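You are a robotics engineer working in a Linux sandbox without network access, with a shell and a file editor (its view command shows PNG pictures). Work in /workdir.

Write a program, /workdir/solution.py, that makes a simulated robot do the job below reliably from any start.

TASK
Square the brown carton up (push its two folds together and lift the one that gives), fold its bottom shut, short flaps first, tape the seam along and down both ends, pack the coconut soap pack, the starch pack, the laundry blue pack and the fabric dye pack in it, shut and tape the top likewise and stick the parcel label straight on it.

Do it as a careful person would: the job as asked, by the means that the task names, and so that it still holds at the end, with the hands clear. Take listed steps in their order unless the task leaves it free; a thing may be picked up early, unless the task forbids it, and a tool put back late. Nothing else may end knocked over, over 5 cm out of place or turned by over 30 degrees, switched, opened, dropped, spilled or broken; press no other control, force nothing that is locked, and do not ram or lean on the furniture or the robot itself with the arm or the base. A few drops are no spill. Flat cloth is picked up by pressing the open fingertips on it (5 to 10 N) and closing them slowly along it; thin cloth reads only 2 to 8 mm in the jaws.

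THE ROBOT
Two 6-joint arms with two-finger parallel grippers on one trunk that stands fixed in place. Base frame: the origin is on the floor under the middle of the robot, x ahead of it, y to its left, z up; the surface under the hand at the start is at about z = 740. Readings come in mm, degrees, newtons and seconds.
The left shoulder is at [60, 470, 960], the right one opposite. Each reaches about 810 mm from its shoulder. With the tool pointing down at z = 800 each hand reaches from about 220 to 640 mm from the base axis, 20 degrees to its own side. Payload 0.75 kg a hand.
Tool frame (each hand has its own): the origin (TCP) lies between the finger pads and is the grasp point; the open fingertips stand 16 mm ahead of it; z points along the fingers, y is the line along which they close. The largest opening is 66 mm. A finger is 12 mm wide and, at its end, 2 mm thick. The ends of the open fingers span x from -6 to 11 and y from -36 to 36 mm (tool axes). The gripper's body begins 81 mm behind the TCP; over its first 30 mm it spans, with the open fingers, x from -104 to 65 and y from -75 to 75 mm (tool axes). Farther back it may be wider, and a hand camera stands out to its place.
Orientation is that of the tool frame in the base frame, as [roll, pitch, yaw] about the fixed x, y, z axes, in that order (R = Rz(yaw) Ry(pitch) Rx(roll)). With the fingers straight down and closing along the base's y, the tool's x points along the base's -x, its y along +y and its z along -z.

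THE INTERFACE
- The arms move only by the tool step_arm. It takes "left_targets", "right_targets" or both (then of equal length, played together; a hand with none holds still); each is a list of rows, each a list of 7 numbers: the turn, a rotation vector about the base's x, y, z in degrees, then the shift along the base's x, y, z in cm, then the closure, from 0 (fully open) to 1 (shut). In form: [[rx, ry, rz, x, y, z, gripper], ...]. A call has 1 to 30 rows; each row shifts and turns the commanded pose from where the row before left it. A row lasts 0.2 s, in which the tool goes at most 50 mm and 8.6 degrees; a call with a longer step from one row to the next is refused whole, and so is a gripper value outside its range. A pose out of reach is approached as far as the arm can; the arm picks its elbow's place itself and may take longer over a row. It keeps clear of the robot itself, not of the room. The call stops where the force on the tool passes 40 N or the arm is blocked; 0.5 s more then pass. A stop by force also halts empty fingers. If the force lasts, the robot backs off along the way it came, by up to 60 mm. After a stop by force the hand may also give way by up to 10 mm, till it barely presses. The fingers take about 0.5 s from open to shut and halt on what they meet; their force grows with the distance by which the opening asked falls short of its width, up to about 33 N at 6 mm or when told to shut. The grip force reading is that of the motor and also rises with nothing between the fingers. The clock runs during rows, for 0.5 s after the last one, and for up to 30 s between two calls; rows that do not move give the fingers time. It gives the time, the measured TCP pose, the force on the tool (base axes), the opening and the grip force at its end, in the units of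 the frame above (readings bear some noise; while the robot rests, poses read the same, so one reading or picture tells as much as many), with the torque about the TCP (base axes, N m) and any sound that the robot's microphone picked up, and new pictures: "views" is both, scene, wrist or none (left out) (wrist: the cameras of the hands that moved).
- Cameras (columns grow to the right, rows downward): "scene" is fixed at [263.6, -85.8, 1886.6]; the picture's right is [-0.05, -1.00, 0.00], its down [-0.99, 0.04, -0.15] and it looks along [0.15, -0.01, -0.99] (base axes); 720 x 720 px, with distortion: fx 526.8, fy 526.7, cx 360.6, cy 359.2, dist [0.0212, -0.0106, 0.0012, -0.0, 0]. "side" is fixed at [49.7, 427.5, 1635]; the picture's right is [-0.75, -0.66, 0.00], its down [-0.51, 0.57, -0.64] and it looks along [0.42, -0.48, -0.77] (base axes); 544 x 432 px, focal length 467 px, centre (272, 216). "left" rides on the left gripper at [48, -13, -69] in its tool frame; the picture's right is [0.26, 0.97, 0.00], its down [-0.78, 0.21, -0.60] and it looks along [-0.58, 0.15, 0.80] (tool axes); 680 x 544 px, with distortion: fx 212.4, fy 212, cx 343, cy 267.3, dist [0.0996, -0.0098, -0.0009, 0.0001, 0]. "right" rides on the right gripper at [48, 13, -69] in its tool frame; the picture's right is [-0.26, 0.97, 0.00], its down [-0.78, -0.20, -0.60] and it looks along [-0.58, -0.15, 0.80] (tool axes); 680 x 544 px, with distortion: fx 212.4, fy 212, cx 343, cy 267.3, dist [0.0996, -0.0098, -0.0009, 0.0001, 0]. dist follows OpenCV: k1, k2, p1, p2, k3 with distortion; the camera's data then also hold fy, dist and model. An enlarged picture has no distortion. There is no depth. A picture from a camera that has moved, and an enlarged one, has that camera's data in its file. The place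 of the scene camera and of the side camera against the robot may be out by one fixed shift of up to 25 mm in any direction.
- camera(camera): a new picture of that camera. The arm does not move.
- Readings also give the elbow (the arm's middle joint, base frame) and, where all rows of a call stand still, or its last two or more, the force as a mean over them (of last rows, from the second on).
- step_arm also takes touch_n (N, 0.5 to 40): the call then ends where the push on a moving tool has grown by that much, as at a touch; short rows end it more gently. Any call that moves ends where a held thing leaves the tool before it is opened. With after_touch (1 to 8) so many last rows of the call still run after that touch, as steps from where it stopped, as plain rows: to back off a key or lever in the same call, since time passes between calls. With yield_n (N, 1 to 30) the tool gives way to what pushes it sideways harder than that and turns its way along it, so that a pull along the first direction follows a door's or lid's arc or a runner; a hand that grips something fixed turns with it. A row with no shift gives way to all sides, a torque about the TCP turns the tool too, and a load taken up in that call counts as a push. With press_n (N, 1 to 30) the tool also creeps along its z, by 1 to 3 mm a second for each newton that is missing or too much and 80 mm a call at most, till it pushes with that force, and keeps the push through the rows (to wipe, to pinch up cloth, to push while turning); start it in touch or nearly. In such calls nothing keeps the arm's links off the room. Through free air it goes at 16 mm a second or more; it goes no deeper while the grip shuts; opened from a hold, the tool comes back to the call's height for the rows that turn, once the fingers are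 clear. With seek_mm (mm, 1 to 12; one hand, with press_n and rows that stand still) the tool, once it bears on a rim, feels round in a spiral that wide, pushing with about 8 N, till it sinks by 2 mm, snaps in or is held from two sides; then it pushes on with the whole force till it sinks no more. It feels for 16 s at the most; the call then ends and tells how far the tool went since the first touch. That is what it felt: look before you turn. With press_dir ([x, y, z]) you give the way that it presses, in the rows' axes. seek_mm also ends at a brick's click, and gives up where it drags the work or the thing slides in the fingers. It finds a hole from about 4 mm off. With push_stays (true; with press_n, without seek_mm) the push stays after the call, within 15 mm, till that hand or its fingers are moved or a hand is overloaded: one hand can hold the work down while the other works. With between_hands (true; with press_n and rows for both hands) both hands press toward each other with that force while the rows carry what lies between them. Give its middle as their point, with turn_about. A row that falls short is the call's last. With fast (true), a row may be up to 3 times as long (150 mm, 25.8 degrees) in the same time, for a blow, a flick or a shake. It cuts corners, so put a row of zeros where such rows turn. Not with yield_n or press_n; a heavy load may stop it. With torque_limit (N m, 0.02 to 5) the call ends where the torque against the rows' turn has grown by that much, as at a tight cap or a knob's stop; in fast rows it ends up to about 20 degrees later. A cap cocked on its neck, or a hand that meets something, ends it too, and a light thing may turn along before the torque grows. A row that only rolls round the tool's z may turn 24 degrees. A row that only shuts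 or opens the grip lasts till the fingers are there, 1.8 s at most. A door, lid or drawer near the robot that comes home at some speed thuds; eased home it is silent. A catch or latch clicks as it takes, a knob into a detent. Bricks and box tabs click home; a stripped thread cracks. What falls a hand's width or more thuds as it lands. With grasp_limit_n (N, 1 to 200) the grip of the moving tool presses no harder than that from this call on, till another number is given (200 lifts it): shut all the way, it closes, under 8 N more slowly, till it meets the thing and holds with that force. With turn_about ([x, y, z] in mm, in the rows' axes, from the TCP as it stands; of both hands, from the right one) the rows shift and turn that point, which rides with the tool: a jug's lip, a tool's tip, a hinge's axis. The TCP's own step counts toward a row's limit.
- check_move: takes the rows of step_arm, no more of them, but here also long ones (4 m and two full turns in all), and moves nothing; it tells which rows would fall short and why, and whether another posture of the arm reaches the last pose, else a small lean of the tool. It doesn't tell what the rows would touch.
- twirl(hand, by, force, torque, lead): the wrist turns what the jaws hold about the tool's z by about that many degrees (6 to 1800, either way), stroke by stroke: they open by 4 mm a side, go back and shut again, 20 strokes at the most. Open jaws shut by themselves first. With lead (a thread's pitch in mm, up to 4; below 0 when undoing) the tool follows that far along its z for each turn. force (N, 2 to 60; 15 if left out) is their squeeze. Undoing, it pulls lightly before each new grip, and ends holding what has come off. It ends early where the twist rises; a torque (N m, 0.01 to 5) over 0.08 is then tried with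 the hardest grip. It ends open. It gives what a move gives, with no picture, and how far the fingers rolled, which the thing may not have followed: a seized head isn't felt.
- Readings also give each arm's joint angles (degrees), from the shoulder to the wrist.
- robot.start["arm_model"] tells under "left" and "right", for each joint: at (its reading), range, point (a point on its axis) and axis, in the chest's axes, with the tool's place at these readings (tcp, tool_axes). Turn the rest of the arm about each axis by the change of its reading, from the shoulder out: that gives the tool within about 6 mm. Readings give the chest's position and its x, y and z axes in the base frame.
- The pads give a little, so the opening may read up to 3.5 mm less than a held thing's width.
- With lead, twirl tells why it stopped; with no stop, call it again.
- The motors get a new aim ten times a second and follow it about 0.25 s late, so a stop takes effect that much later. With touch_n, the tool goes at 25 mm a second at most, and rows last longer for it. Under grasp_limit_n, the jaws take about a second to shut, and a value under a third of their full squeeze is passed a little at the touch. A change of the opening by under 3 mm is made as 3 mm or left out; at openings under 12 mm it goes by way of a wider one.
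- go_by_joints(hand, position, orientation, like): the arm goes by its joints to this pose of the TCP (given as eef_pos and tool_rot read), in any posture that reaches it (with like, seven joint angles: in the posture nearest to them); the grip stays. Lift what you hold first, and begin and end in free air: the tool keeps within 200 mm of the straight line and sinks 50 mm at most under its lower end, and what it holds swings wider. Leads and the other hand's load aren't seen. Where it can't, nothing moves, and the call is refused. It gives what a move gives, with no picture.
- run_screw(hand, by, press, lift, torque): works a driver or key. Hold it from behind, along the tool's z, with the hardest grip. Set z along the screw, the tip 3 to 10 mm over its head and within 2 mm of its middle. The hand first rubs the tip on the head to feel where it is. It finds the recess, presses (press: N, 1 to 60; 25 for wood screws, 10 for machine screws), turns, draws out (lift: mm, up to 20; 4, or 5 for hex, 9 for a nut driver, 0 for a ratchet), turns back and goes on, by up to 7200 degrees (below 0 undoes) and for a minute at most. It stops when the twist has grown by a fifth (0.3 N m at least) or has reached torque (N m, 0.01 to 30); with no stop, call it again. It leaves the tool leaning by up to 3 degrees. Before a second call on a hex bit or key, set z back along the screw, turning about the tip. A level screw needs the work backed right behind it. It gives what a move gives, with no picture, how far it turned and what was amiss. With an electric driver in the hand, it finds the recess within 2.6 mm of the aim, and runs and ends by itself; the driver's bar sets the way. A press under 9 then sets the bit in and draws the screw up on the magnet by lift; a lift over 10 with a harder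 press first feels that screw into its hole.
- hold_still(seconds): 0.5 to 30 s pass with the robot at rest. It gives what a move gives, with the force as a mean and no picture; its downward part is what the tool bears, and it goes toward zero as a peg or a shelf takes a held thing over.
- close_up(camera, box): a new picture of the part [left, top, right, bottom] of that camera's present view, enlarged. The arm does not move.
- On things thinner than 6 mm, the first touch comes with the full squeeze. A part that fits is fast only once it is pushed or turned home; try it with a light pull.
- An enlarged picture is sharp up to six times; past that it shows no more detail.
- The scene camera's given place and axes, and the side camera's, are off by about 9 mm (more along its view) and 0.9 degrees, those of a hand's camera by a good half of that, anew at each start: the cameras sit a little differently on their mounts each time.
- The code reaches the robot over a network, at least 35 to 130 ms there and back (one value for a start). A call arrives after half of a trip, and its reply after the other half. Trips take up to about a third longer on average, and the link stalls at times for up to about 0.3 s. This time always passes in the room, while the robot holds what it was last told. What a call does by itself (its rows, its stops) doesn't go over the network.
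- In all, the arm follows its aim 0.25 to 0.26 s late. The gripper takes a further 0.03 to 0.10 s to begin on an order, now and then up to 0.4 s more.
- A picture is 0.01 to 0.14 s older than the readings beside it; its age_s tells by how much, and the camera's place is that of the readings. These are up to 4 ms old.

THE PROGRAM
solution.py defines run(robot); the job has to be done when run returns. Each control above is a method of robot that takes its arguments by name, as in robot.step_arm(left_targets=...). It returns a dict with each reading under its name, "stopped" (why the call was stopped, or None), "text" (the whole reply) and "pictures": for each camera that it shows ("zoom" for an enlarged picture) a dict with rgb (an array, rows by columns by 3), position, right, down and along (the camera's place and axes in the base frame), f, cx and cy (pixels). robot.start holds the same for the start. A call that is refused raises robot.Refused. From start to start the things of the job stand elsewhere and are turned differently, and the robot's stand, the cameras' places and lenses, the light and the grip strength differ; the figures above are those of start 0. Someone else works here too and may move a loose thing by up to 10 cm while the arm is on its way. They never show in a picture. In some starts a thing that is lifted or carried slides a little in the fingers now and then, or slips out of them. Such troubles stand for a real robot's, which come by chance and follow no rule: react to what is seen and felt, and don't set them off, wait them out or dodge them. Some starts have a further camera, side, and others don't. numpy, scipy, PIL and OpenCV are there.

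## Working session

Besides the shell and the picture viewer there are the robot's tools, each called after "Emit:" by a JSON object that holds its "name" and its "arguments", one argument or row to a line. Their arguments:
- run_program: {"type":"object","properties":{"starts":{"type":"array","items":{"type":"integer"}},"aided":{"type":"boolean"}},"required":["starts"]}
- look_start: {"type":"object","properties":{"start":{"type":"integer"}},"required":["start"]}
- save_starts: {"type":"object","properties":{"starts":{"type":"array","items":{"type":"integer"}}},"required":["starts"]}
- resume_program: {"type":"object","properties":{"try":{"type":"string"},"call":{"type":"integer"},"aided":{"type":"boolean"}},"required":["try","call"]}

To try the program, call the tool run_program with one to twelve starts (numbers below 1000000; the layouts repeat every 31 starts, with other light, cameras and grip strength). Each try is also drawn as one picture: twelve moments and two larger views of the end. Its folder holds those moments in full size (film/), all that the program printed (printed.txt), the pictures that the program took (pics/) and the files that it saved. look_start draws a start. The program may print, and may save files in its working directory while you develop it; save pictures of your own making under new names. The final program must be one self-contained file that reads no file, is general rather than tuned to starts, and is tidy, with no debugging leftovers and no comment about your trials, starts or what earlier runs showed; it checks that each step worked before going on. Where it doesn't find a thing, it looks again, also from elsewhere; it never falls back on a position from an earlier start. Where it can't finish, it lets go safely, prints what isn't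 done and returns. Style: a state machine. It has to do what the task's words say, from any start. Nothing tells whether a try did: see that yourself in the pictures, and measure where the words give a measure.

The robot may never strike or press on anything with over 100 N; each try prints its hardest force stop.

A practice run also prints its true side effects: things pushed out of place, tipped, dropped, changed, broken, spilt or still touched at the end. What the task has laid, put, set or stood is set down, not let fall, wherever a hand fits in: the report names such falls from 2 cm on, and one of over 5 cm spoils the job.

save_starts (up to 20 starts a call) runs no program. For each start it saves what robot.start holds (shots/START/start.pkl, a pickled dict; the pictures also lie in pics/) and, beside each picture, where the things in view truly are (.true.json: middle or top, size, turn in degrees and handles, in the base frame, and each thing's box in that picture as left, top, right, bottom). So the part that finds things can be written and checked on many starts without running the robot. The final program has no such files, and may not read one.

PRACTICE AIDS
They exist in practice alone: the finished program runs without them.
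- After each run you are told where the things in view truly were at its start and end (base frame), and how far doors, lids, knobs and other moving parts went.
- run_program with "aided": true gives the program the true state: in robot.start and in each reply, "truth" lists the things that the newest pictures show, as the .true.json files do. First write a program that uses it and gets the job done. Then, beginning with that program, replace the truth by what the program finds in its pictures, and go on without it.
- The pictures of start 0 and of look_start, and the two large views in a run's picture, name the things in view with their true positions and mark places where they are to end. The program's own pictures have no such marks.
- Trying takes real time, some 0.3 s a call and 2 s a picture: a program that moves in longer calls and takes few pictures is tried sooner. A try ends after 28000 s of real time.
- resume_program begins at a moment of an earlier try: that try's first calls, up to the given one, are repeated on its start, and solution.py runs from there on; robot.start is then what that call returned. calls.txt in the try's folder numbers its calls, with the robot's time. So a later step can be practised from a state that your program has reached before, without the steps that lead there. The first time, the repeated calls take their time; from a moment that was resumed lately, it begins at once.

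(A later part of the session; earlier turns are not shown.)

```bash
cd /workdir && cat src/b_vision.py src/c_eyes.py
```

```text
# ------------------------------------------------------------------ pictures

Colour = namedtuple("Colour", "hues plain full")
Colour.__doc__ = "A colour's range of hues, and how strongly a bare background and the colour itself show it."
BROWN, BLUE, WHITE = Colour((14, 42), 0.06, 0.2), Colour((195, 245), 0.03, 0.15), Colour(None, 0.5, 0.9)
GREEN, YELLOW, RED = Colour((100, 165), 0.03, 0.11), Colour((39.5, 70), 0.04, 0.17), Colour((-30, 12), 0.03, 0.15)
CORNERS = np.array([(a, b, c) for a in (0, 1) for b in (0, 1) for c in (0, 1)], float)
Edges = namedtuple("Edges", "view ends share target normal scale tried")
Edges.__doc__ = "Points of an outline (each between two vertices of a model) and where a picture shows them."
Fit = namedtuple("Fit", "values doubt support edges")
Fit.__doc__ = "The fitted values, their uncertainty, the share of the outline in view that agrees (nan if hidden), and the edges."


def cuboid(corner, a, b, c):
    return corner + CORNERS @ np.array([a, b, c])


def cylinder(centre, axes_, radius, half):
    a = np.arange(0, 360, 15)
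    rim = centre + radius * (np.outer(cos(a), axes_[:, 0]) + np.outer(sin(a), axes_[:, 1]))
    return np.concatenate([rim + axes_[:, 2] * half, rim - axes_[:, 2] * half])


def sample(image, pixels):
    """The image's values at an array (rows by columns by 2) of pixel positions; zero outside it."""
    return cv2.remap(image, pixels.astype(np.float32), None, cv2.INTER_LINEAR)


class View:
    """A picture, the place of its camera and which of its pixels the arms leave free."""

    def __init__(self, camera, picture, position, axes_):
        self.camera, self.position, self.axes = camera, position, axes_
        self.rgb = cv2.GaussianBlur(picture["rgb"].astype(np.float32), (0, 0), 0.7)
        self.focal, self.centre = vec(picture["f"], picture.get("fy", picture["f"])), vec(picture["cx"], picture["cy"])
        self.distortion = picture.get("dist", np.zeros(5))
        self.free = np.pad(np.ones(np.subtract(self.rgb.shape[:2], 4), np.float32), 2)
        self.grey, self.maps = vec(150, 150, 150), {}

    def rays(self, points):
        """The points on the plane one unit ahead of the camera, and their depths."""
        c = (points - self.position) @ self.axes
        return c[..., :2] / np.maximum(c[..., 2:], 1.0), c[..., 2]

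    def project(self, points):
        xy = self.rays(points)[0]
        xy = xy * np.minimum(1, 2.4 / (np.linalg.norm(xy, axis=-1, keepdims=True) + 1e-9))
        k1, k2, p1, p2, k3 = self.distortion
        x, y = xy[..., 0], xy[..., 1]
        r = x * x + y * y
        radial = 1 + r * (k1 + r * (k2 + r * k3))
        bent = (x * radial + 2 * p1 * x * y + p2 * (r + 2 * x * x), y * radial + p1 * (r + 2 * y * y) + 2 * p2 * x * y)
        return np.stack(bent, -1) * self.focal + self.centre - 0.5

    def hide(self, vertices):
        """Marks the pixels behind a convex body as not free."""
        points = (vertices[:, None] + (vertices - vertices[:, None]) * vec(0, 0.25, 0.5)[:, None, None, None]).reshape(-1, 3)
        points = points[self.rays(points)[1] > 4]
        if len(points) > 2:
            cv2.fillConvexPoly(self.free, cv2.convexHull(self.project(points).astype(np.int32)), 0.0)

    def table_grey(self):
        """The commonest of the greyer colours in the table's plane."""
        grid = np.stack(np.meshgrid(np.arange(290, 640, 8.0), np.arange(-600, 500, 8.0), [TABLE]), -1)[:, :, 0]
        pixels = self.project(grid)
        colours = sample(self.rgb, pixels)[sample(self.free, pixels) > 0.99] + 8
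        chroma = np.log(colours / colours.mean(1, keepdims=True))
        middle = ZERO
        for share in (40, 40, 30):
            off = np.linalg.norm(chroma - middle, axis=1)
            middle = np.median(chroma[off <= np.percentile(off, share)], 0)
        colours = colours[off <= np.percentile(off, share)]
        return np.median(colours, 0) - 8

    def map(self, colour):
        """How much of the colour each pixel has, and that as a share of the pixel's brightness."""
        if colour not in self.maps:
            rgb = self.rgb / self.grey.astype(np.float32)
            most, least = rgb.max(2), rgb.min(2)
            if colour.hues:
                off = np.abs(wrap(cv2.cvtColor(rgb, cv2.COLOR_RGB2HSV)[..., 0] - sum(colour.hues) / 2))
                amount = (most - least) * np.clip((np.ptp(colour.hues) / 2 - off) / 4 + 0.5, 0, 1).astype(np.float32)
                self.maps[colour] = amount, amount / (most + least + 0.15)
            else:
                self.maps[colour] = (least / np.percentile(least, 99.5),) * 2
        return self.maps[colour]

    def evidence(self, colour, points):
        """For a grid of points: 1 where they have the colour, -1 where they lack it, 0 where they aren't seen."""
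        pixels = self.project(points)
        share = (sample(self.map(colour)[1], pixels) - colour.plain) / (colour.full - colour.plain)
        return (2 * np.clip(share, 0, 1) - 1) * sample(self.free, pixels) * (self.rays(points)[1] > 10)

    def outline(self, parts, colour, spacing):
        """Points on the joint outline of a model's parts of one colour, as pairs of vertices and shares between them."""
        vertices = np.concatenate([part for _, part in parts])
        flat, depth = self.rays(vertices)
        hulls, first = [], 0
        for tint, part in parts:
            own = np.arange(first, first + len(part))
            first += len(part)
            if depth[own].min() > 10:
                hulls.append((tint, own[cv2.convexHull(flat[own].astype(np.float32), returnPoints=False)[:, 0]]))
        rows = []
        for index, (tint, hull) in enumerate(hulls):
            for a, b in zip(hull, np.roll(hull, -1)):
                count = int(round(np.linalg.norm(vertices[a] - vertices[b]) / spacing)) if tint == colour else 0
                rows += [(index, a, b, (k + 0.5) / count) for k in range(count)]
        rows = np.array(rows).reshape(-1, 4)
        owner, ends, share = rows[:, 0], rows[:, 1:3].astype(int), rows[:, 3:]
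        points, depth = self.rays(between(vertices, ends, share))
        along = flat[ends[:, 1]] - flat[ends[:, 0]]
        out = along[:, ::-1] * [1, -1] / (np.linalg.norm(along, axis=1) * depth + 1e-9)[:, None]
        keep = np.ones(len(rows), bool)
        for index, (tint, hull) in enumerate(hulls):
            sides = flat[np.roll(hull, -1)] - flat[hull]
            if tint in (colour, None):
                for beyond in (0.7, 4):
                    d = (points + out * beyond)[:, None] - flat[hull]
                    keep &= (owner == index) | (sides[:, 0] * d[..., 1] - sides[:, 1] * d[..., 0] < 0).any(1)
        return ends[keep], share[keep]

    def edges(self, parts, colour, reach, spacing):
        """Looks across a model's outline, up to reach mm each way, for the step from the colour to the background."""
        vertices = np.concatenate([part for _, part in parts])
        ends, share = self.outline(parts, colour, spacing)
        points = between(vertices, ends, share)
        pixels = self.project(points)
        along = self.project(between(vertices, ends, share + 0.01)) - pixels
        normal = along[:, ::-1] * [1, -1] / (np.linalg.norm(along, axis=1, keepdims=True) + 1e-9)
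        scale = self.rays(points)[1] / self.focal[0]
        keep = np.zeros(len(points), bool)
        if len(points):
            keep = sample(self.free, np.stack([pixels - normal * 3, pixels + normal * 3])).min(0) > 0.99
        if not keep.any():
            return Edges(self, ends[keep], share[keep], pixels[keep], normal[keep], scale[keep], 0)
        ends, share, pixels, normal, scale = (a[keep] for a in (ends, share, pixels, normal, scale))
        half = int(3 * np.clip(2 / np.median(scale), 2, 5))
        far = int(3 * min(70, max(2.5, reach / np.median(scale))))
        steps = np.arange(-far - half, far + half + 1) / 3
        lines = pixels[:, None] + steps[:, None] * normal[:, None]
        amount, ratio = (sample(image, lines) for image in self.map(colour))
        slope = np.sign(np.arange(half, -half - 1, -1))[None] / half
        drop = cv2.filter2D(amount, -1, slope)[:, half:-half]
        contrast = (ratio[:, :-2 * half] - ratio[:, 2 * half:]) / (colour.full - colour.plain)
        free = sample(self.free, lines)
        drop *= (contrast > 0.4) & (free[:, :-2 * half] > 0.99) & (free[:, 2 * half:] > 0.99)
        best = (drop * (1 - 0.4 * np.abs(steps[half:-half]) * 3 / far)).argmax(1)
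        found = (drop[np.arange(len(best)), best] > 0) & (best > 0) & (best < 2 * far)
        near = np.abs(np.arange(2 * far + 1) - best[:, None]) <= half
        weight = np.maximum(drop - 0.7 * drop[np.arange(len(best)), best][:, None], 0) * near + 1e-9 * near
        target = pixels + normal * (weight @ steps[half:-half] / weight.sum(1))[:, None]
        return Edges(self, ends[found], share[found], target[found], normal[found], scale[found], len(found))


def between(vertices, ends, share):
    return vertices[ends[:, 0]] * (1 - share) + vertices[ends[:, 1]] * share


def misfit(edges, parts):
    """How far, in mm, a model's outline lies outside the edges that were seen."""
    vertices = np.concatenate([part for _, part in parts])
    return np.concatenate([((e.view.project(between(vertices, e.ends, e.share)) - e.target) * e.normal).sum(1) * e.scale
                           for e in edges])


def fit(views, model, guess, spread, reaches=(24, 14, 8, 5, 4), spacing=6):
    """Fits a model, which gives convex (colour, vertices) parts for some values, to its outline in the views."""
    guess, spread = np.array(guess, float), np.array(spread, float)
    values = guess.copy()
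    for reach in reaches:
        parts = model(values)
        edges = [view.edges(parts, colour, reach, spacing) for view in views for colour in {c for c, _ in parts if c}]
        errors = misfit(edges, parts)
        if len(errors) < 12:
            return Fit(values, spread, 0.0 if sum(e.tried for e in edges) > 20 else np.nan, edges)
        slopes = np.stack([misfit(edges, model(values + step)) - errors for step in np.diag(spread * 0.01)], 1) * 100
        step, trust = np.zeros(len(values)), 1 / (reach / 2.5) ** 2
        for width in np.linspace(reach / 2, reach / 4, 6):
            weighted = slopes.T * trust / (1 + ((errors + slopes @ step) / width) ** 2) ** 2
            variance = np.linalg.inv(weighted @ slopes + np.eye(len(values)))
            step = -variance @ (weighted @ errors + (values - guess) / spread)
        values = values + step * spread
    good = np.sum(np.abs(misfit(edges, model(values))) < 3)
    return Fit(values, np.sqrt(np.diag(variance)) * spread, good / max(sum(e.tried for e in edges), 30), edges)


def search(views, model, near, reach, turns, height, cell=3.0, gaps=1):
    """For each of turns, the place within reach of near where a model's shadow best covers its colours; the best first."""
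    radius = max(np.linalg.norm((part - near.centre)[:, :2], axis=1).max() for _, part in model(near)) + 80
    half = (np.ceil((np.array(reach) + radius) / cell) * np.ones(2)).astype(int)
    grid = near.at(z=height) + cell * np.stack(np.meshgrid(*[np.arange(-k, k + 1) for k in half], [0], indexing="ij"), -1)[:, :, 0]
    size = int(np.ceil(radius / cell))
    colours = {colour for colour, _ in model(near) if colour}
    filler = cv2.getStructuringElement(cv2.MORPH_ELLIPSE, (int(gaps / cell) | 1,) * 2)
    evidence = {(view, colour): cv2.morphologyEx(view.evidence(colour, grid), cv2.MORPH_CLOSE, filler)
                for view in views for colour in colours}
    found = []
    for turned in turns:
        parts, score, area = model(near.moved(turned=turned)), 0, 0
        for (view, colour), seen in evidence.items():
            shadow = np.zeros((2 * size + 1,) * 2, np.float32)
            for tint, part in parts:
                rays = part - view.position
                cast = view.position + rays * ((TABLE + height - view.position[2]) / np.minimum(rays[:, 2:], -20))
                cells = ((cast - near.centre)[:, 1::-1] / cell + size) * 8
                if tint == colour:
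                    cv2.fillConvexPoly(shadow, cv2.convexHull(cells.astype(np.int32)), 1.0, shift=3)
            ring = cv2.dilate(shadow, np.ones((9, 9))) - shadow
            score = score + cv2.matchTemplate(seen, shadow - ring, cv2.TM_CCORR)
            area += shadow.sum() + ring.sum()
        i, j = np.unravel_index(score.argmax(), score.shape)
        found.append((score[i, j] / area, Place(*grid[i + size, j + size, :2], near.heading + turned)))
    return [place for _, place in sorted(found, key=lambda pair: -pair[0])]


# ------------------------------------------------------------------ the things

LENGTH, WIDTH, CARD, FLAP = 220.0, 150.0, 3.5, 76.5     # the carton between its creases, its card, a flap
LONG_WALL, SHORT_WALL = 101.0, 93.0                     # the walls' heights
FLAT = 2.0                                              # the angle between the walls of the flat carton
MIDDLE = {"bottom": 127.0, "top": 52.3}                 # of the walls above the table, with that face up
GUN_ROLL, GUN_ROLLER, GUN_HEIGHT = vec(129.5, 27.3, 0), vec(235, -33, 0), 29.3
PACKS = {"coconut soap pack": ((95, 52, 36), GREEN), "starch pack": ((90, 50, 34), YELLOW),
         "laundry blue pack": ((70, 46, 30), BLUE), "fabric dye pack": ((80, 48, 28), RED)}
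TRAY, TRAY_FLOOR = (265, 190, 10), 4.5
LABEL, LABEL_BITE = (114.0, 76.0), 12.0                 # and how far in from its end it is pinched
FEEDER, FEEDER_AHEAD = (120, 118, 75), 27.0             # and how far its middle is beyond the label's

Thing = namedtuple("Thing", "name model usual spread height gaps", defaults=(1,))
Thing.__doc__ = "What to look for: model(place, shape) gives its parts, whose colour may have gaps; shape is near usual."


class Sighting(namedtuple("Sighting", "thing place shape doubt support")):
    """Where a thing was seen, how uncertain that is, and the share of its outline in view that agrees."""

    def sure(self):
        return self.support > 0.55 and self.doubt < 1.2


def carton(origin, frame, skew, upper=(0, 0, 0, 0), lower=0):
    """The carton's walls and flaps; origin is the middle of a long wall's inner face, the frame's z the tube's axis."""
    u, n, w = frame.T
    across = (u * cos(skew) + n * sin(skew)) * WIDTH
    hinges = [origin - u * LENGTH / 2, origin + u * LENGTH / 2, origin + u * LENGTH / 2 + across, origin - u * LENGTH / 2 + across]
    parts = []
    for a, b, height, angle in zip(hinges, hinges[1:] + hinges[:1], (LONG_WALL, SHORT_WALL) * 2, upper):
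        along = unit(b - a)
        inward = n * (along @ u) - u * (along @ n)
        parts.append(cuboid(a - w * height / 2, b - a, w * height, -inward * CARD))
        for end, fold in ((w, angle), (-w, lower)):
            reach, normal = end * cos(fold) + inward * sin(fold), end * sin(fold) - inward * cos(fold)
            root = a + along * 2.5 + end * height / 2 - (inward + normal) * CARD / 2
            parts.append(cuboid(root, b - a - along * 5, reach * FLAP, normal * CARD))
    return [(BROWN, part) for part in parts]


def lying_carton(K, skew, lift=0.0, tilt=ZERO):
    return carton(K.at(z=CARD + lift), turn(tilt) @ np.stack([K.u, Z, K.n], 1), skew)


def standing_carton(K, face, skew, flaps):
    """The flaps' angles go round from the long one on the -n side."""
    origin = K.at(-cos(skew) * WIDTH / 2, -sin(skew) * WIDTH / 2, MIDDLE[face])
    return carton(origin, yaw(K.heading), skew, flaps, 90 if face == "top" else 0)


def tape_gun(origin, frame):
    """Its handle, roll and hub; origin is in the handle, the frame's x runs to the nose and its z along the roll's axis."""
    handle = cuboid(origin + frame @ vec(-58, -9.7, -14.5), *(frame * [127, 19.4, 29]).T)
    middle = origin + frame @ GUN_ROLL
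    return [(BLUE, handle), (BROWN, cylinder(middle, frame, 53.4, 24.6)),
            (BLUE, cylinder(middle + frame[:, 2] * 24.4, frame, 36.8, 0.1))]


def upright_box(P, size, foot, colour):
    return [(colour, cuboid(P.at(-size[0] / 2, -size[1] / 2, foot), P.u * size[0], P.n * size[1], Z * size[2]))]


def lying(skew, spread=10):
    return Thing("carton", lambda K, shape: lying_carton(K, *shape), [skew], [spread], 10 + 75 * sin(skew))


def standing(face, short, long, spread=6):
    """The carton with that face up and its upper flaps folded in by about these angles."""
    loose = face == "bottom" and short < 45
    return Thing("carton", lambda K, shape: standing_carton(K, face, shape[0], shape[1:]),
                 [90, long, short, long, short], [6 if loose else 1.5, *[spread] * 4], MIDDLE[face] + 20)


def lying_pack(name):
    size, colour = PACKS[name]
    return Thing(name, lambda P, shape: upright_box(P, np.subtract(size, [2.5, 1.5, 0]), TRAY_FLOOR, colour), [], [], size[2], 45)


def held_label(height, slope):
    """The label hanging from fingertips at that height; its shape is its slope and its bank."""
    def model(P, shape):
        along, across, normal = (yaw(P.heading) @ pitch(shape[0]) @ turn(X * shape[1])).T
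        corner = P.at(z=height) - along * LABEL_BITE - across * LABEL[1] / 2
        return [(WHITE, cuboid(corner, along * LABEL[0], across * LABEL[1], normal * 0.2))]

    return Thing("label", model, [slope, 0], [6, 8], height - 40)


def flat_label(height):
    return Thing("label", lambda P, shape: upright_box(P, (*LABEL, 0.2), height, WHITE), [], [], height)


LYING_GUN = Thing("tape gun", lambda G, shape: tape_gun(G.at(z=GUN_HEIGHT), yaw(G.heading)), [], [], 45)


def arm_parts(arm, q, opening):
    """Convex bodies that cover an arm: its fingers, then its hand, links and load."""
    elbow, wrist, R, _ = links(arm.hand, q + arm.offset)
    elbow, wrist = elbow + arm.shift, wrist + arm.shift
    tcp = wrist + R[:, 2] * HAND
    rims = [(-10, 15, 6, 20), (-20, 24, 30, -30), (-30, 34, 46, -81)]
    fingers = [tcp + np.array([(x, side * (opening / 2 + y), z) for back, front, thick, z in rims
                               for x in (back, front) for y in (-3, thick)]) @ R.T for side in (1, -1)]
    ball = np.concatenate([np.eye(3), -np.eye(3), (CORNERS - 0.5) * 1.2]) * 58
    return fingers, [tcp + HULL @ R.T * 1.12, np.concatenate([wrist + ball, elbow + ball]),
                     np.concatenate([elbow + ball, SHOULDER[arm.hand] + ball]),
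                     np.concatenate([wrist + ball, tcp - R[:, 2] * 130 + ball]), *[tcp + part @ R.T for part in arm.load]]


def axes_of(picture):
    return Rotation.from_matrix(np.stack([picture["right"], picture["down"], picture["along"]], 1)).as_matrix()


class Eyes:
    """The cameras, their calibration against the arms, and the finding of things."""

    def __init__(self, body):
        self.body = body
        pictures = body.reading["pictures"]
        self.scene = pictures["scene"]
        self.scene_error = np.zeros(6)
        self.lenses, self.greys = {}, {}
        for hand in HANDS:
            R = Rotation.from_euler("xyz", body.reading[hand + "_tool_rot"], degrees=True).as_matrix()
            self.lenses[hand] = R.T @ (pictures[hand]["position"] - body.reading[hand + "_eef_pos"]), R.T @ axes_of(pictures[hand])
        self.greys = {camera: self.view(camera, pictures[camera]).table_grey() for camera in ("scene", *HANDS)}
        self.overview = self.view("scene", self.scene)

    def camera_place(self, camera, q):
        if camera == "scene":
            return self.scene["position"] + self.scene_error[3:], turn(self.scene_error[:3]) @ axes_of(self.scene)
        arm, (position, axes_) = self.body.arms[camera], self.lenses[camera]
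        p, R = forward(camera, q + arm.offset)
        return p + arm.shift + R @ (position + arm.mount[3:]), R @ turn(arm.mount[:3]) @ axes_

    def view(self, camera, picture):
        body = self.body
        q = None if camera == "scene" else body.joints(camera)
        view = View(camera, picture, *self.camera_place(camera, q))
        view.joints = q
        for hand in HANDS:
            fingers, rest = arm_parts(body.arms[hand], body.joints(hand), body.opening(hand))
            for part in fingers + (rest[1:3] if hand == camera else rest):
                view.hide(part)
        view.grey = self.greys.get(camera, view.grey)
        return view

    def look(self, cameras, target, extent):
        """New views; that of the scene camera is enlarged to show extent mm round the target."""
        views = []
        for camera in cameras:
            if camera == "scene":
                size = np.array(self.overview.rgb.shape[1::-1])
                half = min(self.scene["f"] * extent / np.linalg.norm(target - self.overview.position), size.min() / 2)
                middle = np.clip(self.overview.project(target), half, size - half)
                reply = self.body.call("close_up", camera=camera, box=[int(v) for v in (*middle - half, *middle + half)])
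                views.append(self.view(camera, reply["pictures"]["zoom"]))
            else:
                views.append(self.view(camera, self.body.call("camera", camera=camera)["pictures"][camera]))
        return views

    def refine(self, views, thing, place, shape, reaches=(24, 14, 8, 5, 4)):
        found = fit(views, lambda x: thing.model(Place(*x[:3]), x[3:]), [*place.centre[:2], place.heading, *shape],
                    [30, 30, 12, *thing.spread], reaches, 6 if thing.name == "carton" else 3)
        return Sighting(thing, Place(*found.values[:3]), found.values[3:], found.doubt[:3].max(), found.support)

    def locate(self, views, things, near, reach, turns):
        """The best sighting of one of these things within reach of near and turned from it by about one of turns."""
        sightings = []
        for thing in things:
            places = search(views, lambda P: thing.model(P, thing.usual), near, reach, turns, thing.height, gaps=thing.gaps)
            while places:
                sightings.append(self.refine(views, thing, places[0], thing.usual))
                if sightings[-1].support > 0.85 and sightings[-1].sure():
                    return sightings[-1]
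                places = [P for P in places if abs(wrap(P.heading - places[0].heading, 180)) > 30]
        return max(sightings, key=lambda sighting: np.nan_to_num(sighting.support))

    def gun_in_hand(self, hold):
        """The gun's handle and axes in the right tool's frame, which are about as hold gives them; None if it isn't there."""
        p, R = self.body.pose("right")
        tcp = p - R @ self.body.arms["right"].point

        def held(x):
            frame = turn(x[3:]) @ hold[1]
            return hold[0] + x[:3] + (hold[1] - frame) @ hold[1].T @ -hold[0], frame

        found = fit(self.look(["right"], p, 0), lambda x: tape_gun(tcp + R @ held(x)[0], R @ held(x)[1]),
                    np.zeros(6), [5, 0.5, 5, 0.7, 6, 0.7], (16, 10, 6, 4, 3), 3)
        return held(found.values) if found.support > 0.5 else None

    def sight_flat(self, view, K):
        """The flat carton's edges in one picture, whatever the error of the camera's place; None if they aren't clear."""
        K = search([view], lambda K: lying_carton(K, FLAT), K, 70, range(-9, 10, 3), 10, 4)[0]
        found = fit([view], lambda x: lying_carton(Place(*x[:3]), FLAT, x[3], vec(*x[4:], 0)),
                    [*K.centre[:2], K.heading, 0, 0, 0], [30, 30, 6, 15, 4, 4], (30, 20, 12, 8, 5, 3))
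        return found.edges[0] if found.support > 0.7 else None

    def calibrate(self, K, edges):
        """Fits the arms' offsets and the cameras' places to the flat carton's edges; gives the misfit left, in mm."""
        arms = [self.body.arms[hand] for hand in HANDS]
        spread = vec(*[*[1.5] * 3, *[3] * 3, 10, 10, 3, *[0.5] * 3, *[3] * 3, 0.5] * 2, *[0.7] * 3, *[15] * 3, 0.5, 40, 40, 5)

        def errors(scaled):
            x = scaled * spread
            for arm, own in zip(arms, (x[:16], x[16:32])):
                arm.offset, arm.shift, arm.mount = own[:6], own[6:9], own[9:15]
            self.scene_error = x[32:38]
            blur = {"left": x[15], "right": x[31], "scene": x[38]}
            for e in edges:
                e.view.position, e.view.axes = self.camera_place(e.view.camera, e.view.joints)
            halo = np.concatenate([blur[e.view.camera] * e.scale for e in edges])
            return misfit(edges, lying_carton(K.moved(*x[39:]), FLAT)) + halo

        def residuals(scaled, width):
            off = errors(scaled)
            return np.concatenate([off / np.sqrt(1 + np.abs(off) / width) / 3, scaled])

        scaled = np.zeros(len(spread))
        for width in (100, 1):
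            scaled = least_squares(residuals, scaled, args=(width,), max_nfev=12, ftol=1e-3).x
        left = np.median(np.abs(errors(scaled)))
        self.overview = self.view("scene", self.scene)
        return left, K.moved(*(scaled * spread)[39:])
```

```bash
cd /workdir && sed -n 1,480p src/d_job.py
```

```text
# ------------------------------------------------------------------ the job

STEPS = ("square the carton up", "fold the bottom shut", "tape the bottom", *[f"pack the {name}" for name in PACKS],
         "fold the top shut", "tape the top", "put the tape gun back", "stick the label on")
END_WALL = LENGTH / 2 + CARD
SEAM_HEIGHT = {"bottom": 179.0, "top": 105.5}           # of the shut flaps, with that face of the carton up
SPREAD = {"bottom": 0, "top": -38}                      # how far in the long flaps stand before they are folded
TAPE_DOWN = {"bottom": (52, 46), "top": (41, 39)}       # how far down the near and the far end the roller goes
GUN_LEAN, GUN_ANGLE = 15.0, 35.0                        # of the fingers toward the nose: picking up, and in use
GUN_WEIGHT, GUN_NOSE, ROLLER_RADIUS = 4.5, 191.0, 12.0
GUN_GRIP, GUN_BALANCE = vec(55.5, 0, -7), vec(110, 10, 0)
GUN_DISCS = ((-50, 0, 12), (-10, 0, 12), (30, 0, 12), (70, 0, 14), (*GUN_ROLL[:2], 54), (190, -15, 25), (*GUN_ROLLER[:2], 14))
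GUN_OUTLINE = np.concatenate([cylinder(vec(x, y, 5), np.eye(3), radius, 0) for x, y, radius in GUN_DISCS])
GUN_HAND = cylinder(vec(GUN_GRIP[0] - 10, 0, 5), np.eye(3), 38, 0)     # the room that the fingers take at the handle
ROLLING = END_WALL + ROLLER_RADIUS                      # where the roller's middle is on an end wall
FLOOR, PACK_BITE = 7.5, 16.0
PACKING = {                                             # place in the carton, lean of the hand that puts it there
    "coconut soap pack": (52, -35, 25), "starch pack": (52, 35, 25),
    "laundry blue pack": (-48, -35, -6), "fabric dye pack": (-48, 35, -6),
}
LABEL_ASIDE = 29.0
FINGER_CORNER = vec(-6, 0, 16)
BACK_OF_TABLE = Block(Place(900, 0, 0), 500, 2000, 450)
BEYOND_CARTON = (vec(-40, 400, 390), vec(-150, 300, 450), vec(60, 330, 440))    # a hand camera's places, from the left
OVERHEAD = ((-50, 400, Y), (-90, 420, X), (40, 330, Y))                         # its places ahead and up, and its wide way


class Folds(namedtuple("Folds", "K near back rest floor", defaults=(2.0, 0.0))):
    """The poses that square up the carton lying at K.

    The hands work at near along the folds, the left one leant across by back;
    rest and floor are the heights at which the left and the right one feel the table.
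    """

    def post(self, u, z=0, lean=29):
        """The shut left hand, as a stop for the left fold."""
        K = self.K
        return Way(K.at(u, self.near, self.rest + z), turn(K.u * self.back) @ leaning(-K.u, (-K.u, lean)), 1.0)

    def guard(self, angle):
        """The left hand, climbing the wall that rises over it."""
        height = np.interp(angle, [68, 78, 88, 100], [0, 16, 34, 58])
        return self.post(-114 + height / tan(angle), height, np.interp(angle, [68, 78, 88, 100], [29, 35, 42, 48]))

    def lifter(self, u, z, lean=10, push=0):
        """The corner of the right fingers, against the right fold."""
        K = self.K
        return Way(K.at(u, self.near, self.floor + z), leaning(-K.n, (K.u, lean)), 0.8, -K.u * push)

    def arc(self, angle, inside):
        """The right hand with the wall raised by angle, that far inside the fold's circle."""
        r = WIDTH - inside
        return self.lifter(LENGTH / 2 + r * cos(angle), CARD + r * sin(angle), np.interp(angle, [20, 60], [10, 20]))

    def ways(self):
        return {"left": [self.post(-119, 90), self.post(-119), self.guard(100)],
                "right": [self.lifter(269, 90), self.lifter(269, 0), self.arc(100, 4)]}


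class Job:
    """The steps of the job; each is a state of the machine and gives the next one."""

    def __init__(self, robot):
        self.body = Body(robot)
        self.eyes = Eyes(self.body)
        self.face, self.done = "bottom", set()
        self.seen = {}                                  # the last sighting of each thing
        self.carton = self.station = self.tray = self.feeder = self.folds = None
        self.gun_home = self.gun_aside = self.gun_axes = self.label_hold = None
        self.gun_handled = False                        # since it was last seen
        self.taping = False                             # whether tape joins the gun to the carton

    # ---- looking

    def watching(self, hand, eye, target, wide):
        """The pose that puts a hand's camera at eye, aimed at target with its wide way about along wide."""
        arm, lens = self.body.arms[hand], self.eyes.lenses[hand][0]
        ways = [Way(eye + R @ (arm.point - lens), R) for R in (axes(target - eye, wide), axes(target - eye, -wide))]
        return self.body.choose(ways, lambda way: {hand: [way]}, 30)

    def park(self, *hands, attempt=0):
        """Takes hands aside, to where their cameras see the carton."""
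        target = self.station.at(z=100) if self.station else vec(430, -30, TABLE)
        self.body.swing({hand: self.watching(hand, target * [1, 1, 0] + Z * TABLE + BEYOND_CARTON[attempt] * [1, -SIDE[hand], 1],
                                             target, X) for hand in hands})

    def find(self, things, near, reach, turns, viewpoint):
        """Looks for one of these things, from up to three viewpoints; viewpoint moves the hands and names the cameras."""
        views = []
        for attempt in range(3):
            views = views[-2:] + self.eyes.look(viewpoint(attempt), near.at(z=things[0].height), max(reach) + 200)
            sighting = self.eyes.locate(views, things, near, reach, turns)
            if sighting.sure():
                self.seen[sighting.thing.name] = sighting
                return sighting
        raise Trouble(f"the {things[0].name} can't be made out")

    def from_aside(self, attempt, hands=HANDS):
        self.park(*hands, attempt=attempt)
        return ["scene", *hands]

    def find_carton(self, *things, near=None, hands=HANDS):
        sighting = self.find(things, near or self.seen["carton"].place, (130, 130), range(-48, 49, 6),
                             lambda attempt: self.from_aside(attempt, hands))
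        self.carton = sighting.place
        return sighting

    def find_from_above(self, hand, thing, near, reach, turns):
        def viewpoint(attempt):
            ahead, up, wide = OVERHEAD[attempt]
            self.body.swing({hand: self.watching(hand, vec(min(near.centre[0], 500) + ahead, near.centre[1], TABLE + up),
                                                 near.at(z=thing.height), wide)})
            return ["scene", hand]

        return self.find([thing], near, reach, turns, viewpoint).place

    def find_gun(self):
        """Looks for the lying tape gun; where someone else has moved it, that is where it belongs from now on."""
        before = self.seen["tape gun"].place if self.gun_home else Place(380, -330, 0)
        G = self.find_from_above("right", LYING_GUN, before, (230, 230), range(-180, 180, 6))
        if not self.gun_home or not (self.gun_handled or G.near(before, 20, 10)):
            self.gun_home = G
        self.gun_handled = False
        return G

    def find_label(self):
        L = self.find_from_above("right", flat_label(FEEDER[2]), Place(440, -490, 0), (200, 220), range(-48, 49, 6))
        self.feeder = Block(L.moved(FEEDER_AHEAD), *FEEDER)
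        return L

    def track_carton(self):
        """Follows the shut carton, which the hands at work on it may have shifted."""
        thing = standing(self.face, 90, 90, 1)
        views = self.eyes.look(["scene"], self.carton.at(z=thing.height), 250)
        now = self.eyes.refine(views, thing, self.carton, thing.usual, (36, 24, 14, 8, 5, 4))
        if now.sure() and not now.place.near(self.carton, 5, 2):
            self.carton = now.place

    def confirm(self, name, *cameras):
        """Makes sure, with the hands close by, that a thing is still where it was seen; gives its place."""
        before = self.seen[name]
        views = self.eyes.look(cameras, before.place.at(z=before.thing.height), 250)
        now = self.eyes.refine(views, before.thing, before.place, before.shape, (10, 6, 4))
        if now.support < 0.35 or np.linalg.norm(now.place.centre - before.place.centre) > 8 + 3 * now.doubt:
            raise Trouble(f"the {name} is no longer where it was seen")
        return now.place if now.sure() else before.place

    # ---- small moves

    def nudge(self, shifts, step=15):
        self.body.move({hand: Way(self.body.aim(hand)[0] + shift, push=ZERO) for hand, shift in shifts.items()}, step)

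    def withdraw(self, *hands):
        """Backs hands off along their fingers and lifts them clear of the work."""
        body = self.body
        for hand in hands:
            p, R = body.aim(hand)
            toward = unit((SHOULDER[hand] - p) * [1, 1, 0])

            def plan(pull):
                back = p - R[:, 2] * 35 + toward * pull / 5
                return {hand: [Way(back, R, push=ZERO), Way(back + Z * (TABLE + 270 - back[2]) + toward * pull, R)]}

            if p[2] < TABLE + 230:
                body.move(plan(body.choose((0, 30, 60, 100, 150), plan, 0.5)), 15)

    def set_down(self, *hands):
        """Lowers hands until something bears what they carry."""
        body = self.body
        while all(body.miss(hand)[2] < 8 and body.aim(hand)[0][2] > TABLE + 40 for hand in hands):
            body.move({hand: Way(body.aim(hand)[0] - Z * 12) for hand in hands}, 12)

    def let_go(self, *hands):
        """Opens whatever the hands pinch and takes them away."""
        body = self.body
        for hand in hands:
            body.arms[hand].unload()
            if body.arms[hand].grip == 1 and body.opening(hand) > 2:
                body.grip(hand, max(0.0, 1 - (body.opening(hand) + 18) / FULL_OPENING), grasp_limit_n=200)
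        self.withdraw(*hands)

    # ---- getting ready

    def get_ready(self):
        for hand in HANDS:
            self.body.take_over(hand, vec(350, -450 * SIDE[hand], 1080), leaning(Y))
        return self.calibrate

    def calibration_poses(self, hand, target, count):
        """Poses that show the target to a hand's camera, with the arm's joints as different as can be."""
        arm, lens = self.body.arms[hand], self.eyes.lenses[hand][0]
        toward = unit((SHOULDER[hand] - target) * [1, 1, 0])
        options = []
        for back, aside, roll, distance in product((-10, 15, 35, 50), (-45, -22, 0, 22, 45), range(0, 360, 45), (300, 390)):
            R = leaning(yaw(roll) @ Y, (toward, back), (np.cross(Z, toward), aside))
            way = Way(target + R @ (arm.point - lens - Z * distance), R)
            if (way.p - R[:, 2] * HAND)[2] > TABLE + 300 and arm.leeway([way], [BACK_OF_TABLE]) > 12:
                options.append((arm.solve(way.p, way.R), way))
        options = [(q, way) for q, way in options if q[2] < 140]
        angles = np.array([q for q, _ in options]) * [1, 1, 1, 1, 1, 0.6]
        chosen = [np.linalg.norm(angles - angles.mean(0), axis=1).argmin()]
        while len(chosen) < count:
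            chosen.append(np.linalg.norm(angles[:, None] - angles[chosen], axis=2).min(1).argmax())
        return [options[i][1] for i in sorted(chosen, key=lambda i: angles[i, 5])]

    def calibrate(self):
        """Learns how the arms and cameras truly sit from pictures of the flat carton."""
        body, eyes = self.body, self.eyes
        K = self.find([lying(FLAT, 0.2)], Place(450, 40, -90), (150, 240), range(-48, 49, 4),
                      lambda attempt: self.from_aside(attempt)[:1]).place
        middle = K.at(WIDTH / 2, 0, 10)
        edges = [eyes.sight_flat(*eyes.look(["scene"], middle, 260), K)]
        for hand in HANDS:
            for way in self.calibration_poses(hand, middle, 8):
                try:
                    body.swing({hand: way})
                except Blocked:
                    self.park(hand)
                edges.append(eyes.sight_flat(*eyes.look([hand], middle, 0), K))
            self.park(hand)
            self.confirm("carton", "scene")
        edges = [e for e in edges if e]
        cameras = [e.view.camera for e in edges]
        if "scene" not in cameras or min(map(cameras.count, HANDS)) < 5:
            raise Trouble("the cameras did not see enough of the carton")
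        left_over, K = eyes.calibrate(K, edges)
        if left_over > 1.2:
            raise Trouble("the cameras do not agree on the carton")
        self.seen["carton"] = self.seen["carton"]._replace(place=K)
        return self.survey

    def survey(self):
        """Finds the tray, the tape gun and the label feeder, among which the carton is to be worked on."""
        near, packs = Place(480, 330, 0), []
        for name in PACKS:
            packs.append(self.find_from_above("left", lying_pack(name), near, (220, 240), range(-90, 90, 10)))
        heading = packs[0].heading + np.mean([wrap(P.heading - packs[0].heading, 180) for P in packs])
        self.tray = Block(Place(*np.mean([P.centre[:2] for P in packs], 0), heading), *TRAY)
        self.park("left")
        self.find_label()
        return self.size_up

    def choose_station(self, face):
        """A place for the standing carton that both arms work well at, clear of the tray and the tape gun."""
        gun = np.array([G.at(*p) for G in (self.seen["tape gun"].place, self.gun_home) for p in (GUN_GRIP, GUN_ROLL)])

        def place(y):
            return Place(385, y, np.interp(y, [-70, 0], [-42, -34]) if face == "bottom" else -33)

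        def cost(y):
            S = place(y)
            rim = np.array([S.at(u, n) for u in np.linspace(-114, 114, 13) for n in (-79, 0, 79)])
            to_gun = Block(S, 227, 157, 200).distance(gun)
            return max(0, 18 - self.tray.distance(rim)) + max(0, 105 - to_gun) / 2 + abs(y - (-40 if face == "bottom" else -15)) / 10

        return place(min(range(-70, 21, 2), key=cost))

    # ---- squaring

    def size_up(self):
        """Picks the way of squaring the carton that the arms reach and that has the most room."""
        body = self.body
        G = self.find_gun()
        K = self.find_carton(lying(FLAT, 0.2), lying(20), lying(50)).place
        body.arms["right"].point = FINGER_CORNER
        options = [Folds(K, *option) for option in ((0, 0), (-30, 0), (30, 0), (0, -15), (-35, 10), (-35, 20), (-35, 30))]
        ease = [min(6, body.ease(folds.ways())) for folds in options]
        body.arms["right"].unload()
        shifts = sorted((vec(x, y, 0) for x in range(0, -91, -5) for y in range(0, -71, -5)), key=np.linalg.norm)
        outline, hand = G.placed(GUN_OUTLINE), G.placed(np.concatenate([GUN_OUTLINE, GUN_HAND]))
        carton = Block(K.moved(WIDTH / 2), 374, 255, 12)

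        def shortfall(block, points, shift, room):
            return max(0, min(room, block.distance(points)) - min(block.distance(points + shift * k) for k in (0.5, 1)))

        costs = [np.linalg.norm(shift) + 10 * (shortfall(self.feeder, hand, shift, 8) + shortfall(carton, outline, shift, 5)
                                               + max(0, 350 - (G.at(*GUN_BALANCE) + shift)[0]) * shift.any()) for shift in shifts]

        def cost(pair):
            i, j = pair
            folds = options[i]
            crowding = max(0, 4 + 4 * (j > 0) - Block(K.moved(290, folds.near), 42, 58, 60).distance(outline + shifts[j]))
            crowding += max(0, 8 - self.tray.distance(K.placed(vec((-128, folds.near, 0)))))
            return costs[j] + 30 * (j > 0) + 10 * crowding + 40 * (6 - ease[i]) + i

        i, j = min(product(range(len(options)), range(len(shifts))), key=cost)
        self.folds, self.gun_aside = options[i], Place(*(G.centre + shifts[j])[:2], G.heading)
        return self.make_room if j else self.square

    def make_room(self):
        self.slide_gun(self.gun_aside)
        return self.square

    def pinch_folds(self):
        """Feels for the table, pushes the two folds together at the right height and lifts the one that gives."""
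        body, F = self.body, self.folds
        body.move({"left": F.post(-119, -6), "right": F.lifter(269, -2)}, 4)
        F = self.folds = F._replace(rest=body.pose("left")[0][2] - TABLE + 0.5, floor=body.pose("right")[0][2] - TABLE - 1)

        def above(height):
            return body.pose("right")[0][2] - TABLE - F.floor - height

        z, rise = 7.5, 0.0
        for _ in range(3):
            for _ in range(4):
                body.move({"left": F.post(-116), "right": [F.lifter(268, z + 4), F.lifter(268, z), F.lifter(261, z)]}, 4)
                if abs(above(8.3)) < 1.3:
                    break
                z -= 0.8 * above(8.3)
            body.move({"left": [F.post(-113), F.post(-103)], "right": [F.lifter(259, z), F.lifter(245, z + rise, push=10)]}, 4)
            if above(4.5) > 0:
                break
            rise -= above(7)
        body.move({"right": F.lifter(240, z + rise + 22, push=10)}, 4)
        body.move({"left": [F.post(u) for u in (-104, -106, -108)], "right": [F.arc(18, 24), F.arc(28, 15), F.arc(38, 9)]}, 6)

    def square(self):
        """Opens the carton into a tube and folds it past square, so that it springs back to square."""
        body, F, K, skew = self.body, self.folds, self.folds.K, self.seen["carton"].shape[0]
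        body.arms["right"].point = FINGER_CORNER
        entry = F.lifter(269, 9) if skew < 10 else F.arc(skew, -18)
        body.swing({"left": F.post(-119, 90), "right": Way(entry.p + Z * 81, entry.R, entry.grip)})
        self.confirm("carton", "scene", *HANDS)
        self.confirm("tape gun", "scene")
        body.move({"left": F.post(-119, 6), "right": entry}, 12)
        if skew < 10:
            self.pinch_folds()
            F, skew = self.folds, 48
        body.move({"left": F.post(-110), "right": [F.arc(a, 5) for a in np.linspace(skew, 68, 4)]}, 8)
        angles = (73, 78, 83, 88, 94, 100)
        body.move({"left": [F.guard(a) for a in angles], "right": [F.arc(a, 4) for a in angles]}, 6)
        slide = np.interp(K.centre[1], [-70, 130], [55, 130])
        self.nudge({hand: K.u * slide for hand in HANDS}, 10)
        held, start = body.aim("right")[0], body.aim("left")[0]

        def over(angle, up=0):
            return Way(held + K.u * 148 * (cos(angle) - cos(97)) + Z * (148 * (sin(angle) - sin(97)) + up))

        body.move({"left": [Way(start - K.u * 30 + Z * 10), Way(start - K.u * 140 + Z * 160)],
                   "right": [over(103), over(109)]}, 14)
        body.move({"right": [over(a) for a in np.linspace(109, 139, 5)]}, 8)
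        body.wait(3)
        body.move({"right": [over(a) for a in np.linspace(139, 85, 8)]}, 8)
        body.move({"right": [over(60, 15), over(40, 120)]}, 14)
        body.arms["right"].unload()
        if self.find_carton(lying(83), lying(50), lying(20), lying(FLAT, 0.2), near=K.moved(slide)).shape[0] < 70:
            raise Trouble("the carton did not stay square")
        self.done.add("square the carton up")
        return self.stand_up

    def stand_up(self):
        body = self.body
        K, skew = self.carton, self.seen["carton"].shape[0]
        S = self.station = self.choose_station("bottom")
        before, after = np.stack([K.u, K.n, Z], 1), np.stack([S.u, -Z, S.n], 1)

        def plan(option):
            slant, aside = option
            first = K.at(WIDTH * cos(skew) + aside, -90, 1.5 * CARD + WIDTH * sin(skew))
            last = S.at(aside, WIDTH / 2 + CARD / 2, 216)
            ways = []
            for k in np.linspace(0, 1, 13):
                p = first + (last - first) * k
                p[2] = TABLE + 216 * sin(90 * k) + 155 * cos(90 * k) + 28
                frame = turn(turn_between(before, after) * k) @ before
                ways.append(Way(p, frame @ axes(vec(sin(slant), cos(slant), -tan(14 * (1 - k))), Z)))
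            R, back = ways[0].R, first - ways[0].R[:, 2] * 62
            return {"left": [Way(back + Z * 50, R, 0.25), Way(back - Z * 4, R), Way(first - Z * 2, R), *ways,
                             Way(last, ways[-1].R)]}

        ways = plan(body.choose([(20, 0), (14, 0), (7, 0), (24, -20), (26, -40), (30, -55)], plan))["left"]
        body.swing({"left": ways[0]})
        self.confirm("carton", "scene", "right")
        body.move({"left": ways[1:3]}, 14)
        body.settle("left")
        if body.grip("left", 1.0) > 7:
            raise Trouble("the flap is not in the fingers")
        body.move({"left": ways[3:-1]}, 18, 5)
        body.move({"left": ways[-1]}, 6)
        body.grip("left", 0.6)
        self.nudge({"left": -body.aim("left")[1][:, 2] * 80})
        self.find_carton(standing("bottom", 0, 0, 3), near=S)
        return self.fold_short_flaps

    # ---- shutting a face

    def fold_short_flaps(self):
        body = self.body
        K = self.carton
        hinge = SEAM_HEIGHT[self.face] - 7
        slant = 20

        def fork(hand, angle, along, grip, off=0.0):
            out = K.u * SIDE[hand]
            lean = np.interp(angle, [90, 150], [20, 7])
            z = -Z - out * tan(lean) + K.n * tan(slant)
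            R = axes(z, np.cross(K.n, z))
            p = K.at(SIDE[hand] * LENGTH / 2, 23 + 0.6 * slant, hinge) + (Z * cos(angle) - out * sin(angle)) * along
            p = p + (out * cos(angle) + Z * sin(angle)) * (CARD + off + 3 * sin(angle))
            return Way(p + R[:, 1] * (1 - grip) * FULL_OPENING / 2 * np.sign(R[:, 1] @ -out), R, grip)

        def both(poses, step):
            body.move({hand: [fork(hand, *pose) for pose in poses] for hand in HANDS}, step)

        def trial(option):
            nonlocal slant
            slant = option
            return {hand: [fork(hand, 0, 88, 0.1, 25), fork(hand, 150, 56, 1.0)] for hand in HANDS}

        slant = body.choose((20, 24, 28, 32, 36), trial)
        body.swing({hand: fork(hand, 0, 88, 0.1, 25) for hand in HANDS})
        self.confirm("carton", "scene", *HANDS)
        both([(0, 62, 0.1, 14)], 12)
        body.settle(*HANDS, within=2.5)
        both([(0, 62, 0.3), (10, 62, 0.3), (25, 61, 0.3), (45, 60, 0.3)], 5)
        both([(70, 58, 0.4), (90, 54, 0.4), (100, 48, 0.4)], 8)
        deepest = 150 if self.face == "bottom" else 146
        both([(100, 56, 1.0)] + [(a, 56, 1.0) for a in np.linspace(110, deepest, 4)], 7)
        body.move({hand: Way(push=(K.u * SIDE[hand] - Z) * 11) for hand in HANDS})
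        body.wait(20)
        body.move({hand: Way(push=ZERO) for hand in HANDS})
        both([(a, 56, 1.0) for a in (125, 100, 70)] + [(30, 100, 1.0)], 14)
        if self.find_carton(*[standing(self.face, 85, long) for long in (SPREAD[self.face], -5)]).shape[2::2].min() < 70:
            raise Trouble("a short flap did not stay folded")
        return self.fold_long_flaps

    def at_long_flap(self, K, hand, angle, along, off=0.0, push=0.0, lean=0.0):
        """A shut fingertip by a long flap folded in by angle: along it from its crease, and off its outer face."""
        out = -K.n * SIDE[hand]
        normal = out * cos(angle) + Z * sin(angle)
        aside = -SIDE[hand] * np.interp(abs(angle), [10, 55], [17 if off >= 0 else 4, 0])
        p = K.at(aside, -SIDE[hand] * WIDTH / 2, SEAM_HEIGHT[self.face] - CARD)
        p = p + (Z * cos(angle) - out * sin(angle)) * along + normal * (CARD + off)
        return Way(p, leaning(K.n, (K.u * SIDE[hand], 36), (out, lean)), 1.0, -normal * push)

    def fold_long_flaps(self):
        body, K = self.body, self.carton

        def ways(poses, more):
            return {hand: [self.at_long_flap(K, hand, *pose, lean + more) for *pose, lean in poses] for hand in HANDS}

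        folding = [(0, 56, 9, 0, 0), (10, 56, 8, 3, 0), (20, 56, 7, 6, 0), (30, 56, 5, 8, 0), (45, 56, 3, 9, 0),
                   (60, 55, 1, 10, 0), (75, 54, 0, 12, 0), (90, 54, 0, 14, 0)]
        leaving = [(75, 54, 0, 6, 0), (55, 56, 0, 0, 0), (25, 100, 0, 0, 0)]
        if self.face == "bottom":
            above, beside = (0, 110, 28, 0, 0), (0, 58, 24, 0, 0)
        else:
            above, beside = (0, 110, 72, 0, 20), (0, 36, 68, 0, 20)
            folding = [(-35, 56, 16, 0, 20), (-20, 56, 14, 2, 14), (0, 56, 12, 2, 5), *folding]
        more = body.choose((0, 4, 8, 12, 16), lambda more: ways([above, beside, *folding, *leaving], more), 2)
        body.swing({hand: way for hand, (way,) in ways([above], more).items()})
        self.confirm("carton", "scene", *HANDS)
        body.move(ways([beside], more), 14)
        body.move(ways(folding, more), 5)
        body.wait(4)
        body.move(ways(leaving, more), 12)
        if self.find_carton(standing(self.face, 88, 53, 12), standing(self.face, 85, 0, 12)).shape[1::2].min() < 35:
            raise Trouble("a long flap did not stay folded")
        self.done.add(f"fold the {self.face} shut")
        return self.fetch_gun

    # ---- the tape gun

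    def take_handle(self, at, force):
        body = self.body
        self.gun_handled = True
        self.done.discard("put the tape gun back")
        body.move({"right": at}, 15)
        body.settle("right")
        body.grip("right", 0.52, grasp_limit_n=200)
        if not 17 < body.grip("right", 1.0, grasp_limit_n=force) < 27:
            raise Trouble("the tape gun's handle is not in the fingers")

    def slide_gun(self, goal):
        """Takes the lying tape gun by its handle and slides it to the goal."""
        body, G = self.body, self.seen["tape gun"].place

        def plan(option):
```

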